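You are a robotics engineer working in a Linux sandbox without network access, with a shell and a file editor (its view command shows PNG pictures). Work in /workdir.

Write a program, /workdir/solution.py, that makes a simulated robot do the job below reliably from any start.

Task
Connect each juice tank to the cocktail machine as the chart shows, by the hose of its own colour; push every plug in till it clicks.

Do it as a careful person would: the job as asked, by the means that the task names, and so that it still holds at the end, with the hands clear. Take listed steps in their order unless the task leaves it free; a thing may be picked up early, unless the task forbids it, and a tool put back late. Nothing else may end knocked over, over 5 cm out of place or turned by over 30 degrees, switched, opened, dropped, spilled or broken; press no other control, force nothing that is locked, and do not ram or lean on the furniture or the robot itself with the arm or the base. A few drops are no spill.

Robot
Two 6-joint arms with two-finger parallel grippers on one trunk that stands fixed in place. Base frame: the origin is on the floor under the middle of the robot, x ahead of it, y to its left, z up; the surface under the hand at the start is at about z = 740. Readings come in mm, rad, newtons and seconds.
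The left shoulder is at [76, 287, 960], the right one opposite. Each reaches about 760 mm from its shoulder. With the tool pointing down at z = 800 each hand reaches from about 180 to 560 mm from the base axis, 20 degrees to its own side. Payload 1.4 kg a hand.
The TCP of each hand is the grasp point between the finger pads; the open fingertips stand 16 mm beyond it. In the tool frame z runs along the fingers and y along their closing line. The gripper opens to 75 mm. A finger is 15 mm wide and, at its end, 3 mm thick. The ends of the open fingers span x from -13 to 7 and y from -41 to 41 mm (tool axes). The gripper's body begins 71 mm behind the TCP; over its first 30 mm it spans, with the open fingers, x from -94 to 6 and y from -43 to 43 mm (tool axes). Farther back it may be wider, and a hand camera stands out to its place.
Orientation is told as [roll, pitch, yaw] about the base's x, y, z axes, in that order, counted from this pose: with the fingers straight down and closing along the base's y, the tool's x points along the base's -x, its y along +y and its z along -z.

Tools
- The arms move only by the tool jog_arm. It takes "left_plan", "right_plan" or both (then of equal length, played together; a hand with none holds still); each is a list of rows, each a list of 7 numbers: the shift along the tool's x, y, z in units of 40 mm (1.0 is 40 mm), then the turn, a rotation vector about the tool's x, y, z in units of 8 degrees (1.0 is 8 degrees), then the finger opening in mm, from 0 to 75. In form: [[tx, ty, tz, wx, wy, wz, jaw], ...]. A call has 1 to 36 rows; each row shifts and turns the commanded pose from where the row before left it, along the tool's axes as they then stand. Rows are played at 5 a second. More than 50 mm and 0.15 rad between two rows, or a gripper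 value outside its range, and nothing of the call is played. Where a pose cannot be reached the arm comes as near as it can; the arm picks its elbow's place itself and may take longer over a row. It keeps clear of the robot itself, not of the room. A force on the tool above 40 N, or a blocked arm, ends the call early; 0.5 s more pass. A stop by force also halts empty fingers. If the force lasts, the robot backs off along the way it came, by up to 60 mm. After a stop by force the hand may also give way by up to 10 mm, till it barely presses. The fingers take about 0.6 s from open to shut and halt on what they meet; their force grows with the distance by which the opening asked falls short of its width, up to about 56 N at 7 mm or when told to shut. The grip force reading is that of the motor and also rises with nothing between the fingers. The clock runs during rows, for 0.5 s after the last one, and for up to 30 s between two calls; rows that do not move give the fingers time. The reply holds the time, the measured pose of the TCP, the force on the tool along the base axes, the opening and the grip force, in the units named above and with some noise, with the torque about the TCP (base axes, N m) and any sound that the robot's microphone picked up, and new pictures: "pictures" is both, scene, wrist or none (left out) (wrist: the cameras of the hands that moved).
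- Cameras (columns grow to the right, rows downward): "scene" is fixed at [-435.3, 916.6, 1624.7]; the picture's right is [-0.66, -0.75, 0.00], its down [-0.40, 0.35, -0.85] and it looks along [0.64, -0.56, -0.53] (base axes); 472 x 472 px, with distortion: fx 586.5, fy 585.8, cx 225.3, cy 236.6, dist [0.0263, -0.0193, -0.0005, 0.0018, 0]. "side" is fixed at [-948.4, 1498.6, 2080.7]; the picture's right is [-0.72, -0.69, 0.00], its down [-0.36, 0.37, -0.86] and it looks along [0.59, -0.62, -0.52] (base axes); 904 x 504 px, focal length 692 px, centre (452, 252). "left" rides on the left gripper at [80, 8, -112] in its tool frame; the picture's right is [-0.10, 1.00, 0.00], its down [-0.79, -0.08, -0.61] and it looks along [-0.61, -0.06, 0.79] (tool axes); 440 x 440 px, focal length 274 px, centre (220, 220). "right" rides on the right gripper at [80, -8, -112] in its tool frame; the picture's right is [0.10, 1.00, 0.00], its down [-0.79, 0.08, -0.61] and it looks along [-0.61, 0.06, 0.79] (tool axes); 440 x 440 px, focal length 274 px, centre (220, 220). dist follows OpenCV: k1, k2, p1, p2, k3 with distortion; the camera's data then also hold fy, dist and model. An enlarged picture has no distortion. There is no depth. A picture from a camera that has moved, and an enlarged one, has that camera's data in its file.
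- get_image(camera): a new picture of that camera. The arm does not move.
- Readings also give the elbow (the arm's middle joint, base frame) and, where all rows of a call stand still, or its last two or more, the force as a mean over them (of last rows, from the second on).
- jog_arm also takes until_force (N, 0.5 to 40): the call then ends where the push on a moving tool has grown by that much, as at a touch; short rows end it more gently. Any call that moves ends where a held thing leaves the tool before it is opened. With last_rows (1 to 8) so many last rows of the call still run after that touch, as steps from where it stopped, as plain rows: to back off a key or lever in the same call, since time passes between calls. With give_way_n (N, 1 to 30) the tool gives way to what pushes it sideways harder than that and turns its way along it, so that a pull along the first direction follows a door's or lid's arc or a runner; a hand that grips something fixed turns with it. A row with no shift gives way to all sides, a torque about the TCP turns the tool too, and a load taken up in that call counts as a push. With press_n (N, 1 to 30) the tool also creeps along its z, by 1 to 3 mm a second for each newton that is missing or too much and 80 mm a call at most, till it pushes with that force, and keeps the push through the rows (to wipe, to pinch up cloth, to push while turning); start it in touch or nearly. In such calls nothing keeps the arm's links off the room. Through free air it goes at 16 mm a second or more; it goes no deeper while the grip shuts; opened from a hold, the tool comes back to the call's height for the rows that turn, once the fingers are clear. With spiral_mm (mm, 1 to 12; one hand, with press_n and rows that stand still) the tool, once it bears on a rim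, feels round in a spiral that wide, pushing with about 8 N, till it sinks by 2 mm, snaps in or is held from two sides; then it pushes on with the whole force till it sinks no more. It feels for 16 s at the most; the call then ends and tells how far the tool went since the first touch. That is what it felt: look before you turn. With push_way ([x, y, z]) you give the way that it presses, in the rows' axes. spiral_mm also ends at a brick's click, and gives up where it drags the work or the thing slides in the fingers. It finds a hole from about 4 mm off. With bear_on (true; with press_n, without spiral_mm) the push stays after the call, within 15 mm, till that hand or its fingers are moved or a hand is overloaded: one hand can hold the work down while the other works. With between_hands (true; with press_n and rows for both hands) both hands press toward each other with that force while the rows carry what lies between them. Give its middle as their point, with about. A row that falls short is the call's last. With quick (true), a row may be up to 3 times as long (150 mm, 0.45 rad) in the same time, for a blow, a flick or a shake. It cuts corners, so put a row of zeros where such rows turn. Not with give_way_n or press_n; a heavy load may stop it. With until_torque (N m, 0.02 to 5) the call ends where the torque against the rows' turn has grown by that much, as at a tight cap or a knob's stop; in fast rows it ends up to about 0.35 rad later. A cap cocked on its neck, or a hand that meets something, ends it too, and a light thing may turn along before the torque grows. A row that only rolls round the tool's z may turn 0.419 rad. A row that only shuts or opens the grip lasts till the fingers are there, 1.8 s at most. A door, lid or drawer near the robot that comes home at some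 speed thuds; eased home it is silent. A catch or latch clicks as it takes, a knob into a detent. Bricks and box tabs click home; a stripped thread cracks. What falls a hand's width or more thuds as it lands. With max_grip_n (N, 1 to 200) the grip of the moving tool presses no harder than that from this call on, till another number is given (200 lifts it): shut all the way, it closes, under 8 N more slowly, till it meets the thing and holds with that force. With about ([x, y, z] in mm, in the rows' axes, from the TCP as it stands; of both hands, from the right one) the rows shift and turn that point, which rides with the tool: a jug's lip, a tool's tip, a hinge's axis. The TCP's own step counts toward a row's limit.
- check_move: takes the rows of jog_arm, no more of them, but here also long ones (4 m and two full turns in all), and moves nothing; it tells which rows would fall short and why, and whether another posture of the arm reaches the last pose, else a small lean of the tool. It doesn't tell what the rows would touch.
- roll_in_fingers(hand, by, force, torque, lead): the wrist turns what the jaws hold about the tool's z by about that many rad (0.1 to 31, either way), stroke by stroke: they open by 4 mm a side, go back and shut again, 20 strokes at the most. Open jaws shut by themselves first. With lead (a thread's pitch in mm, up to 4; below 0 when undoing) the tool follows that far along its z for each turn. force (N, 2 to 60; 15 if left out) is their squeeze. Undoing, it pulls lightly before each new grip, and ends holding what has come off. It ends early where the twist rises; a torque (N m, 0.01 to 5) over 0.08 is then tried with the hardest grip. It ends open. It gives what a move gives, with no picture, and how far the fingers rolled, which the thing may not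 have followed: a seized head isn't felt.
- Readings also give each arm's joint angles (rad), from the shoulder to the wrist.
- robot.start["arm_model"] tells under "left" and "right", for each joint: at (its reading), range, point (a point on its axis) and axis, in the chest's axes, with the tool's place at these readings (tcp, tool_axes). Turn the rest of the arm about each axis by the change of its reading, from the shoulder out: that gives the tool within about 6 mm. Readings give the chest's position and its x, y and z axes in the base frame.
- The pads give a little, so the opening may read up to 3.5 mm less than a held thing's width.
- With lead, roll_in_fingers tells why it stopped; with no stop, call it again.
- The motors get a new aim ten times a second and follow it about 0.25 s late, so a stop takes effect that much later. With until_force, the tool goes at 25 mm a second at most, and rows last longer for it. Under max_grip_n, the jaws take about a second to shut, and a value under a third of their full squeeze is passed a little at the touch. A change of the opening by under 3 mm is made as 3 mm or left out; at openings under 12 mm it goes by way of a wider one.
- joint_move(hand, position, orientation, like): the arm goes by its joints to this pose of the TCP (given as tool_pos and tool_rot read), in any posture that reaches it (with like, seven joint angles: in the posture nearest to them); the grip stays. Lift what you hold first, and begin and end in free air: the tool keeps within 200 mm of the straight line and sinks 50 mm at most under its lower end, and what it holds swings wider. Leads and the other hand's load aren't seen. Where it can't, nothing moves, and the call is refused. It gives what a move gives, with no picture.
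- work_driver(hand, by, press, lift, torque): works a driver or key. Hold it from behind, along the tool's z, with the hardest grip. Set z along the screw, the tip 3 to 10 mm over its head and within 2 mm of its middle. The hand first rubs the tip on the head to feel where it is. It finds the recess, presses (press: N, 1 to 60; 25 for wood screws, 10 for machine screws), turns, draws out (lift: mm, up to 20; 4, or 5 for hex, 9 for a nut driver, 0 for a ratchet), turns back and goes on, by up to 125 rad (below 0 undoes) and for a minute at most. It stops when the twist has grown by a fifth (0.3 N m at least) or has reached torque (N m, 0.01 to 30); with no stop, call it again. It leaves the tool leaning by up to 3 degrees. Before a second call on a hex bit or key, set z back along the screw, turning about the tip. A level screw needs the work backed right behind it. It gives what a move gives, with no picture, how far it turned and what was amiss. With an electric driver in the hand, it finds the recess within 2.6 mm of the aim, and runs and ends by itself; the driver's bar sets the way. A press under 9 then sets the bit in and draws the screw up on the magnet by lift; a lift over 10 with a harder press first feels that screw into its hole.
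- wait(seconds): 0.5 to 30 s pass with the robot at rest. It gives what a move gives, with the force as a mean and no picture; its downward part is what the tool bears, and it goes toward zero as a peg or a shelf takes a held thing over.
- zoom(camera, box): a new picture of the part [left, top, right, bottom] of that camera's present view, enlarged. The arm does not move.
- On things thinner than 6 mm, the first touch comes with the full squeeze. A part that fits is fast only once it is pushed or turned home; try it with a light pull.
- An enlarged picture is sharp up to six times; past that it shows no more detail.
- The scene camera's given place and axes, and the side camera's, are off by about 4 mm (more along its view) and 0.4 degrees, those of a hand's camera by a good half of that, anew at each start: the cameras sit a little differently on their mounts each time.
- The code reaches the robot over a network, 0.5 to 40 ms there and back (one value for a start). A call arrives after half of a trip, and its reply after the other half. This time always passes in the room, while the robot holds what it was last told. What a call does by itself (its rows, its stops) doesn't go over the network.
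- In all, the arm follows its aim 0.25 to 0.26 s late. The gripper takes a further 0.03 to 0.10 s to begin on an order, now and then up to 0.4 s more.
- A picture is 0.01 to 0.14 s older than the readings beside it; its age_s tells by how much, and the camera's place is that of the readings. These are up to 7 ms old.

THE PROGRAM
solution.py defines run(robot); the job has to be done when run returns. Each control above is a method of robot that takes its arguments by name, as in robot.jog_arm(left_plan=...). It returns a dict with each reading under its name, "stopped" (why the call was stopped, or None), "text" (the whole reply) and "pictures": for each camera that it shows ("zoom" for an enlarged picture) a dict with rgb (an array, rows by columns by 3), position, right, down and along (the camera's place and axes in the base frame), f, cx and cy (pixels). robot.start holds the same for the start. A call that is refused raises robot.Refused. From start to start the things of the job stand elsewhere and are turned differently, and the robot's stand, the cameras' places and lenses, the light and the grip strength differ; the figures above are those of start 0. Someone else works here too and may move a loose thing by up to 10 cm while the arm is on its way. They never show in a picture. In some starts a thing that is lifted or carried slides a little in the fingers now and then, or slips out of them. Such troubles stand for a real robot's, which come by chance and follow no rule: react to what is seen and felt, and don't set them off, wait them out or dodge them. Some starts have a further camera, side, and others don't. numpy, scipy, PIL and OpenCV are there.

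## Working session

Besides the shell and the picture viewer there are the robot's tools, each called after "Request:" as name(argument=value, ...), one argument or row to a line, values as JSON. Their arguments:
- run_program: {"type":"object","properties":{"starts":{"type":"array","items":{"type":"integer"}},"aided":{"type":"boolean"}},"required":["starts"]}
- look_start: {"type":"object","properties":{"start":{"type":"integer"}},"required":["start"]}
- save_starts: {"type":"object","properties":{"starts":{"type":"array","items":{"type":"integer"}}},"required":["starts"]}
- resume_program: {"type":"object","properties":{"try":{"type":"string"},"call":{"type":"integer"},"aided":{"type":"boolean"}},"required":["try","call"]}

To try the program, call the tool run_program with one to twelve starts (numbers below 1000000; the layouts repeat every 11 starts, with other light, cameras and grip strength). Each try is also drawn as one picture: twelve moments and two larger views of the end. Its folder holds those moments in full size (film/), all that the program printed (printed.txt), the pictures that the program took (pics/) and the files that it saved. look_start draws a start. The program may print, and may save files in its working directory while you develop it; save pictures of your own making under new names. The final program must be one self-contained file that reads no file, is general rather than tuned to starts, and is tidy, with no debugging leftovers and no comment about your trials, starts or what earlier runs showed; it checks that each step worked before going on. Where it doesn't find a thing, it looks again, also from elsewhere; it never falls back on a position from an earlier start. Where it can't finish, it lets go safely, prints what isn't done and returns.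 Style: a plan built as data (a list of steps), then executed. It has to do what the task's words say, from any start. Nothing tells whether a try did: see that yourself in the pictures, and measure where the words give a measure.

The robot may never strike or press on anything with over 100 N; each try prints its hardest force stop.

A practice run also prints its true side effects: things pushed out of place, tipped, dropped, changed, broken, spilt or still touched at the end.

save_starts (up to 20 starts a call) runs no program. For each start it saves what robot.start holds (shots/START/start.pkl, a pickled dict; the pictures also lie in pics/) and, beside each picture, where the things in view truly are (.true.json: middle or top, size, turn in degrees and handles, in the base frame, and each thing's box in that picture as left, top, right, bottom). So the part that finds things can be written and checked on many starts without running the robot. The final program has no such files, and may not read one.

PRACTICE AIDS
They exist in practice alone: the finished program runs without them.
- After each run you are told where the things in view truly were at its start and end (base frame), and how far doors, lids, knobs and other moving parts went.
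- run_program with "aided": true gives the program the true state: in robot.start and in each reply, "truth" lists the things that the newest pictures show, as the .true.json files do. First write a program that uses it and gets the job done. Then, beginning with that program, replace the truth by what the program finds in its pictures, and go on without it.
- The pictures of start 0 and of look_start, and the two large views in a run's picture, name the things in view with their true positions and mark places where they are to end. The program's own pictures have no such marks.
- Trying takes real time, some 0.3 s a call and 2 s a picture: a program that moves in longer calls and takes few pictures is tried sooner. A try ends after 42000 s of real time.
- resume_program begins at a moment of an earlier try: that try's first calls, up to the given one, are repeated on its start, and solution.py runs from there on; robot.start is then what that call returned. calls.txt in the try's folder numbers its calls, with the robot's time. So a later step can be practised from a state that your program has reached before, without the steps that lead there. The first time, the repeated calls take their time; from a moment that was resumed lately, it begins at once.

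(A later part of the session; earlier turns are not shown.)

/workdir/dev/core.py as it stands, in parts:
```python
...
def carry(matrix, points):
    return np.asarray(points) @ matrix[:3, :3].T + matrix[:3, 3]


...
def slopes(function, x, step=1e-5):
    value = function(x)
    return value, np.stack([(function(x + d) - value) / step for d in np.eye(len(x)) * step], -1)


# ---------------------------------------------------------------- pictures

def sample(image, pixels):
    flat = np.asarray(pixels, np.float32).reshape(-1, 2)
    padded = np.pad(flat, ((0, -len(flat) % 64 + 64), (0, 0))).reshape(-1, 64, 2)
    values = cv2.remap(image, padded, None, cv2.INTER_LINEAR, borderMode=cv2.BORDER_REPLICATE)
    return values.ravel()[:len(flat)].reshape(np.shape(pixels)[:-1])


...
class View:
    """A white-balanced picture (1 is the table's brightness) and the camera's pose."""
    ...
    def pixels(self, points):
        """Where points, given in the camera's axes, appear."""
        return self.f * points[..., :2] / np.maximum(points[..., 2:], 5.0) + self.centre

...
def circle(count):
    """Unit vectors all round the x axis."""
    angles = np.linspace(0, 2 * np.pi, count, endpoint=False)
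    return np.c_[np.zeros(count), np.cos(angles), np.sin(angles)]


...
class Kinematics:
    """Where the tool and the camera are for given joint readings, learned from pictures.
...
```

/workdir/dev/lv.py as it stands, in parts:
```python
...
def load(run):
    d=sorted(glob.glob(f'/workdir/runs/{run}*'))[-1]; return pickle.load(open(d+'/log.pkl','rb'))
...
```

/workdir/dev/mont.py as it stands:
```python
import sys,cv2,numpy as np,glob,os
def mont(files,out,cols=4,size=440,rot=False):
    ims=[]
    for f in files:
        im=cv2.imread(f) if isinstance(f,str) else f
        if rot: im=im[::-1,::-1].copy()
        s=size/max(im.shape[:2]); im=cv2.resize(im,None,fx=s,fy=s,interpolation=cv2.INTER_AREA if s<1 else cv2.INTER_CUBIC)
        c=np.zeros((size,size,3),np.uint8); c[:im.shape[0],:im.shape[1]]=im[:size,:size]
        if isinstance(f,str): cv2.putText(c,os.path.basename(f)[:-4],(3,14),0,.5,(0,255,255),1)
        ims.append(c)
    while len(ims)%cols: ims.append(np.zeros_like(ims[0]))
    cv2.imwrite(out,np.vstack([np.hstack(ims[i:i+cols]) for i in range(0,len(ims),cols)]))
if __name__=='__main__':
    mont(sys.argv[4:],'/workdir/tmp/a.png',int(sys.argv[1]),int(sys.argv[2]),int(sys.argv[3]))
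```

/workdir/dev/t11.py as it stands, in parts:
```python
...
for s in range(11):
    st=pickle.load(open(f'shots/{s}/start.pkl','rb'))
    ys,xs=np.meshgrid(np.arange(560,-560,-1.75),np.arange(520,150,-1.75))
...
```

```bash
cd /workdir && python3 -c "
import sys,re; sys.path.insert(0,'dev')
from lv import *
L=load('012'); res=L[-1]['res']
for k,v in res.items():
    if k[2] in (20,150) and v: print(k,v[:330].replace('\n',' | '))
"; grep -o "^.\{0,700\}" runs/012_start9/printed.txt | head -2
```

```text
(-100, 0, 20) left hand would fall short: row 1 (row 1: the arm would meet the robot's body; short by 5.0 mm and 0.0 rad; no clear posture reaches the last pose from here; it does with the tool turned by [-0.192, 0.0, -0.175] rad about the base axes)
(-100, -45, 20) left hand would fall short: row 1 (row 1: the arm would meet the robot's body; short by 53.0 mm and 0.122 rad; no clear posture reaches the last pose from here; it does with the tool turned by [-0.14, 0.14, -0.175] rad about the base axes)
(-100, 45, 20) left hand would fall short: row 1 (row 1: the arm can't take that pose from this posture; short by 31.0 mm and 0.07 rad; no clear posture reaches the last pose from here; it does with the tool turned by [-0.14, -0.14, -0.175] rad about the base axes)
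(-100, 45, 150) left hand would fall short: row 1 (row 1: joint 4 at its end (1 is at the shoulder); short by 47.0 mm and 0.122 rad; no clear posture reaches the last pose from here; it does with the tool turned by [-0.14, -0.14, -0.175] rad about the base axes)
(-100, -85, 20) left hand would fall short: row 1 (row 1: the arm would meet the robot's body; short by 7.0 mm and 0.035 rad; no clear posture reaches the last pose from here; it does with the tool turned by [-0.017, 0.192, -0.175] rad about the base axes)
(-100, 85, 20) left hand would fall short: row 1 (row 1: joint 4, 6 at its end (1 is at the shoulder); short by 99.0 mm and 0.436 rad; no clear posture reaches the last pose from here)
(-100, 85, 150) left hand would fall short: row 1 (row 1: joint 4 at its end (1 is at the shoulder); short by 114.0 mm and 0.524 rad; no clear posture reaches the last pose from here)
(0, 0, 20) left hand would fall short: row 1 (row 1: the arm would meet the robot's body; short by 38.0 mm and 0.0 rad; no clear posture reaches the last pose from here; it does with the tool turned by [0.14, -0.192, 0.122] rad about the base axes)
(0, -45, 20) left hand would fall short: row 1 (row 1: the arm would meet the robot's body; short by 40.0 mm and 0.122 rad; no clear posture reaches the last pose from here; it does with the tool turned by [-0.14, 0.14, -0.175] rad about the base axes)
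(0, 45, 20) left hand would fall short: row 1 (row 1: the arm would meet the robot's body; short by 77.0 mm and 0.227 rad; no clear posture reaches the last pose from here; it does with the tool turned by [-0.035, 0.227, 0.122] rad about the base axes)
(0, 45, 150) left hand would fall short: row 1 (row 1: joint 6 at its end (1 is at the shoulder); short by 5.0 mm and 0.017 rad; no clear posture reaches the last pose from here; it does with the tool turned by [-0.14, -0.14, -0.175] rad about the base axes)
(0, -85, 20) left hand would fall short: row 1 (row 1: the arm would meet the robot's body; short by 7.0 mm and 0.035 rad; no clear posture reaches the last pose from here; it does with the tool turned by [-0.017, 0.192, -0.175] rad about the base axes)
(0, 85, 20) left hand would fall short: row 1 (row 1: joint 6 at its end (1 is at the shoulder); short by 54.0 mm and 0.332 rad; no clear posture reaches the last pose from here)
(0, 85, 150) left hand would fall short: row 1 (row 1: joint 4 at its end (1 is at the shoulder); short by 56.0 mm and 0.384 rad; no clear posture reaches the last pose from here)
(100, 0, 20) left hand would fall short: row 1 (row 1: the arm would meet the robot's body; short by 8.0 mm and 0.0 rad; no clear posture reaches the last pose from here; it does with the tool turned by [-0.192, 0.0, -0.175] rad about the base axes)
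(100, -45, 20) left hand would fall short: row 1 (row 1: the arm would meet the robot's body; short by 35.0 mm and 0.14 rad; no clear posture reaches the last pose from here; it does with the tool turned by [-0.14, 0.14, -0.175] rad about the base axes)
(100, 45, 20) left hand would fall short: row 1 (row 1: the arm would meet the robot's body; short by 59.0 mm and 0.227 rad; no clear posture reaches the last pose from here; it does with the tool turned by [-0.035, 0.227, 0.122] rad about the base axes)
(100, 45, 150) left hand would fall short: row 1 (row 1: joint 6 at its end (1 is at the shoulder); short by 4.0 mm and 0.017 rad; no clear posture reaches the last pose from here; it does with the tool turned by [-0.14, -0.14, -0.175] rad about the base axes)
(100, -85, 20) left hand would fall short: row 1 (row 1: the arm would meet the robot's body; short by 5.0 mm and 0.035 rad; no clear posture reaches the last pose from here; it does with the tool turned by [-0.017, 0.192, -0.175] rad about the base axes)
(100, 85, 20) left hand would fall short: row 1 (row 1: joint 6 at its end (1 is at the shoulder); short by 23.0 mm and 0.175 rad; no clear posture reaches the last pose from here; it does with the tool turned by [-0.035, -0.384, -0.349] rad about the base axes)
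(100, 85, 150) left hand would fall short: row 1 (row 1: joint 4, 6 at its end (1 is at the shoulder); short by 16.0 mm and 0.175 rad; no clear posture reaches the last pose from here; it does with the tool turned by [-0.035, -0.384, -0.349] rad about the base axes)
(300, 0, 20) left hand would fall short: row 1 (row 1: the arm would meet the robot's body; short by 8.0 mm and 0.0 rad; no clear posture reaches the last pose from here; it does with the tool turned by [-0.192, 0.0, -0.175] rad about the base axes)
(300, 0, 150) left hand would fall short: row 1 (row 1: the arm would meet the robot's body; short by 3.0 mm and 0.0 rad; no clear posture reaches the last pose from here; it does with the tool turned by [-0.192, 0.0, -0.175] rad about the base axes)
(300, -45, 20) left hand would fall short: row 1 (row 1: the arm would meet the robot's body; short by 33.0 mm and 0.14 rad; no clear posture reaches the last pose from here; it does with the tool turned by [-0.14, 0.14, -0.175] rad about the base axes)
(300, 45, 20) left hand would fall short: row 1 (row 1: the arm would meet the robot's body; short by 57.0 mm and 0.227 rad; no clear posture reaches the last pose from here; it does with the tool turned by [-0.035, 0.227, 0.122] rad about the base axes)
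(300, -85, 20) left hand would fall short: row 1 (row 1: the arm would meet the robot's body; short by 5.0 mm and 0.035 rad; no clear posture reaches the last pose from here; it does with the tool turned by [0.175, 0.157, -0.122] rad about the base axes)
(300, -85, 150) left hand would fall short: row 1 (row 1: joint 6 at its end (1 is at the shoulder); short by 5.0 mm and 0.035 rad; no clear posture reaches the last pose from here; it does with the tool turned by [0.175, 0.157, -0.122] rad about the base axes)
(300, 85, 20) left hand would fall short: row 1 (row 1: the arm would meet the robot's body; short by 5.0 mm and 0.035 rad; no clear posture reaches the last pose from here; it does with the tool turned by [-0.175, 0.157, 0.122] rad about the base axes)
(300, 85, 150) left hand would fall short: row 1 (row 1: joint 6 at its end (1 is at the shoulder); short by 3.0 mm and 0.035 rad; no clear posture reaches the last pose from here; it does with the tool turned by [-0.017, -0.192, -0.175] rad about the base axes)
(450, 0, 20) left hand would fall short: row 1 (row 1: the arm would meet the robot's body; short by 42.0 mm and 0.0 rad; another posture of the arm reaches the last pose)
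(450, -45, 20) left hand would fall short: row 1 (row 1: the arm would meet the robot's body; short by 127.0 mm and 0.332 rad; another posture of the arm reaches the last pose)
(450, -45, 150) left hand would fall short: row 1 (row 1: joint 6 at its end (1 is at the shoulder); short by 8.0 mm and 0.017 rad; no clear posture reaches the last pose from here; it does with the tool turned by [0.035, 0.227, -0.122] rad about the base axes)
(450, 45, 20) left hand would fall short: row 1 (row 1: the arm would meet the robot's body; short by 88.0 mm and 0.227 rad; no clear posture reaches the last pose from here; it does with the tool turned by [-0.035, 0.227, 0.122] rad about the base axes)
(450, 45, 150) left hand would fall short: row 1 (row 1: the arm would meet the robot's body; short by 51.0 mm and 0.14 rad; another posture of the arm reaches the last pose)
(450, -85, 20) left hand would fall short: row 1 (row 1: joint 6 at its end (1 is at the shoulder); short by 15.0 mm and 0.087 rad; no clear posture reaches the last pose from here; it does with the tool turned by [0.262, 0.017, 0.0] rad about the base axes)
(450, -85, 150) left hand would fall short: row 1 (row 1: joint 6 at its end (1 is at the shoulder); short by 14.0 mm and 0.087 rad; no clear posture reaches the last pose from here; it does with the tool turned by [0.262, 0.017, 0.0] rad about the base axes)
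(450, 85, 20) left hand would fall short: row 1 (row 1: the arm would meet the robot's body; short by 8.0 mm and 0.035 rad; no clear posture reaches the last pose from here; it does with the tool turned by [-0.175, 0.157, 0.122] rad about the base axes)
{'stopped': None, 'text': 'every row is in reach', 'every row is in reach': '', 'truth': [{'name': 'green hose', 'centre': [297.0, 311.0, 744.0], 'corners': [[254.0, 260.0, 743.0], [390.0, 310.0, 748.0], [372.0, 367.0, 748.0], [228.0, 313.0, 743.0]], 'top_z': 748.0}, {'name': 'green hose plug', 'centre': [396.0, 375.0, 748.0], 'size': [17.0, 17.0, 52.0], 'yaw': -71.0, 'tilt': 90, 'foot_top_z': [740.0, 757.0]}, {'name': 'green hose plug', 'centre': [414.0, 318.0, 748.0], 'size': [17.0, 17.0, 52.0], 'yaw': -73.0, 'tilt': 90, 'foot_top_z': [740.0, 757.0]}, {'name': 'red hose', 'centre': [305.0, 216.0, 747.0], 'corners': [[308.0, 170.0, 743.0], [390.0, 203.0, 748.0], [292.0, 273.0, 751.0], [233.
{'stopped': None, 'text': 'every row is in reach', 'every row is in reach': '', 'truth': [{'name': 'green hose', 'centre': [297.0, 311.0, 744.0], 'corners': [[254.0, 260.0, 743.0], [390.0, 310.0, 748.0], [372.0, 367.0, 748.0], [228.0, 313.0, 743.0]], 'top_z': 748.0}, {'name': 'green hose plug', 'centre': [396.0, 375.0, 748.0], 'size': [17.0, 17.0, 52.0], 'yaw': -71.0, 'tilt': 90, 'foot_top_z': [740.0, 757.0]}, {'name': 'green hose plug', 'centre': [414.0, 318.0, 748.0], 'size': [17.0, 17.0, 52.0], 'yaw': -73.0, 'tilt': 90, 'foot_top_z': [740.0, 757.0]}, {'name': 'red hose', 'centre': [305.0, 216.0, 747.0], 'corners': [[308.0, 170.0, 743.0], [390.0, 203.0, 748.0], [292.0, 273.0, 751.0], [233.
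```

```bash
cd /workdir && cat > dev/t12.py <<'EOF'
import sys,pickle; sys.path.insert(0,'dev')
from core import *
from mont import mont
ims=[]
for s in (0,1,3,4,6,9):
  st=pickle.load(open(f'shots/{s}/start.pkl','rb'))
  for side in ('left','right'):
    k=Kinematics(st,side); p=st['pictures'][side]; v=View(p)
    row=[]
    for sg in (1,-1):
        px=v.pixels(carry(np.linalg.inv(k.mount),[-3,sg*39,16]))
        M=np.array([[8,0,120-8*px[0]],[0,8,120-8*px[1]]]); im=cv2.warpAffine(p['rgb'],M,(240,240),flags=cv2.INTER_CUBIC)[...,::-1].copy()
        for x in (-8,-3,2):
          for y in (37.5,40.5):
            q=v.pixels(carry(np.linalg.inv(k.mount),[x,sg*y,16]))-px
            cv2.circle(im,tuple((120+8*q).astype(int)),2,(0,0,255),-1)
        cv2.putText(im,f'{s}{side[0]}{sg}',(3,14),0,.5,(0,255,255)); ims.append(im)
cv2.imwrite('tmp/a.png',np.vstack([np.hstack(ims[i:i+4]) for i in range(0,24,4)]))
EOF
python3 dev/t12.py
```

```text
(no output)
```

View /workdir/tmp/a.png

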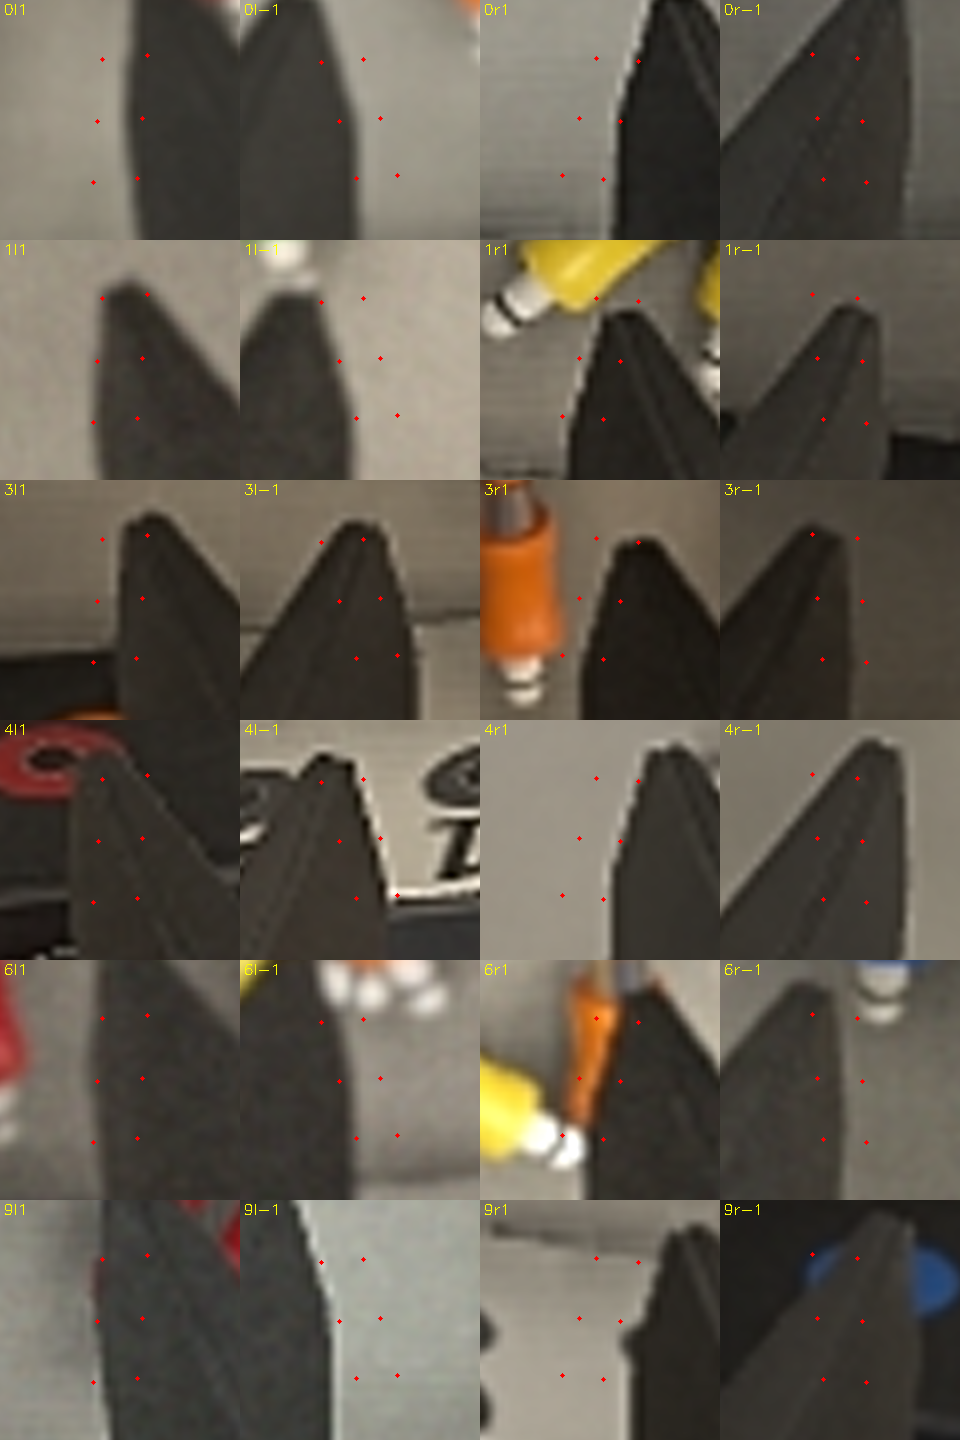

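```bash
cd /workdir && cat > dev/t13.py <<'EOF'
import sys,pickle; sys.path.insert(0,'dev')
from core import *
FINGERTIP=np.array([4.0,1.8,16])
def find_fingertip(view, expected):
    """The pixel of a finger's dark point against the table near this pixel, or None."""
    steps = np.arange(-24, 24.1, 0.5)
    grid = expected + np.stack(np.meshgrid(steps, steps), -1)
    patch = sample(view.grey + view.chroma, grid)
    table, finger = np.median(patch[:16]), np.percentile(patch[-16:], 20)
    labels = cv2.connectedComponents((patch < (table + finger) / 2).astype(np.uint8))[1]
    dark = labels == np.bincount(labels[-16:].ravel(), labels[-16:].ravel() > 0).argmax()
    top = dark.any(1).argmax()
    if finger > 0.6 * table or not 2 < top < 74 or not 18 < dark[top + 20].sum() < 36:
        return None
    return grid[top, 0] + [np.nonzero(dark[top:top + 3])[1].mean() / 2, -0.25]
R=[]
for s in range(20):
  st=pickle.load(open(f'shots/{s}/start.pkl','rb'))
  for side in ('left','right'):
    k=Kinematics(st,side); p=st['pictures'][side]; v=View(p)
    pts=carry(np.linalg.inv(k.mount),[(FINGERTIP+[0,37.5,0])*[1,sg,1] for sg in (1,-1)])
    px=v.pixels(pts); t=[find_fingertip(v,e) for e in px]
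    if any(x is None for x in t): print(s,side,[None if x is None else (x-e).round(1) for x,e in zip(t,px)]); continue
    g,J=slopes(lambda d:(v.pixels(pts+d)-t).ravel(),np.zeros(3)); d=-np.linalg.lstsq(J,g,rcond=None)[0]
    R.append(k.mount[:3,:3]@d); print(s,side,(np.array(t)-px).ravel(),'shift',R[-1],'res',np.abs(g+J@d).max().round(2))
print(np.mean(R,0),np.std(R,0))
EOF
python3 dev/t13.py
```

```text
0 left [ 3.95 -8.75 -4.8  -6.25] shift [ 7.98  0.44 -5.43] res 0.76
0 right [ 6.06 -5.75  5.89 -7.25] shift [3.31 2.93 1.75] res 0.64
1 left [-0.37  1.25 -4.61  1.75] shift [ 1.79 -1.23 -4.36] res 0.09
1 right [-0.44  4.25  2.47  4.25] shift [-3.22  0.82  1.11] res 0.19
2 left [ 1.3  -5.75 -2.52 -5.25] shift [ 4.42  0.07 -1.59] res 0.0
2 right [ 0.33 -0.25  3.43 -0.75] shift [-1.24  1.09  2.81] res 0.37
3 left [array([2.6, 0.2]), None]
3 right [ 1.36  2.75 -1.89  1.75] shift [ 0.76 -0.17 -3.68] res 0.4
4 left [None, array([-0.4, -0.8])]
4 right [20.84 -5.25  5.38 -1.25] shift [ 10.09   6.37 -12.59] res 2.75
5 left [ 2.06 -1.25  3.75 -1.25] shift [-0.56  1.55  2.  ] res 0.06
5 right [3.43 2.75 5.21 2.25] shift [-1.64  2.47  0.57] res 0.36
6 left [-0.31 -8.25 -3.23 -7.25] shift [ 5.02 -0.51 -0.12] res 0.26
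6 right [-0.45 -4.75 -2.56 -1.25] shift [ 2.09 -1.   -0.57] res 1.9
7 left [-4.15 -6.25 -9.56 -5.25] shift [ 5.82 -3.23 -3.13] res 0.17
7 right [-0.06 -1.75 -6.67 -3.25] shift [ 4.33 -2.15 -5.02] res 0.44
8 left [10.17 -2.75 -0.09  0.25] shift [ 5.73  3.22 -8.71] res 1.06
8 right [None, None]
9 left [ 11.04 -15.75  -8.53  -7.75] shift [ 15.69   2.02 -13.96] res 3.01
9 right [array([ 8.1, -1.8]), None]
10 left [-2.78 -0.25  2.12 -0.75] shift [-2.38 -0.35  4.52] res 0.05
10 right [ 8.12 -5.75  2.33 -6.75] shift [ 6.05  2.34 -3.23] res 0.15
11 left [ 3.25 -6.25 -3.66 -4.75] shift [ 6.08  0.4  -4.39] res 0.37
11 right [ 8.46 -1.75  0.89 -2.75] shift [ 5.22  2.14 -6.11] res 0.14
12 left [ 2.14 -5.25 -0.95 -6.75] shift [ 4.06  0.7  -0.6 ] res 0.99
12 right [ 7.24 -3.25  1.08 -5.25] shift [ 5.36  1.84 -4.26] res 0.68
13 left [ 2.28 -3.25  1.41 -3.25] shift [1.72 1.16 0.37] res 0.08
13 right [ 5.17 -3.75  4.31 -3.25] shift [2.23 2.36 0.31] res 0.35
14 left [ 2.36 -7.25 -1.87 -6.25] shift [ 5.14  0.59 -1.55] res 0.21
14 right [7.   3.25 5.58 3.25] shift [-0.22  3.46 -2.5 ] res 0.02
15 left [  3.5  -11.25  -1.18 -11.25] shift [ 7.19  1.3  -0.33] res 0.39
15 right [ 2.45 -1.75  2.87 -1.75] shift [0.7  1.37 0.88] res 0.01
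16 left [ 5.62 -4.75 -2.94 -3.25] shift [ 6.24  1.26 -6.34] res 0.33
16 right [array([-1. , -4.2]), None]
17 left [None, array([-0.7, -3.2])]
17 right [ 5.56 -2.75  0.57 -3.75] shift [ 4.22  1.33 -3.47] res 0.23
18 left [  6.28 -10.75  -3.78  -4.75] shift [ 8.81  1.43 -6.72] res 2.47
18 right [ 0.6  -3.25 -2.96 -4.25] shift [ 3.4  -0.92 -1.93] res 0.29
19 left [None, array([-2.4,  0.8])]
19 right [array([ 5.2, -0.8]), None]
[ 3.88  1.03 -2.7 ] [3.87 1.78 4.07]
```

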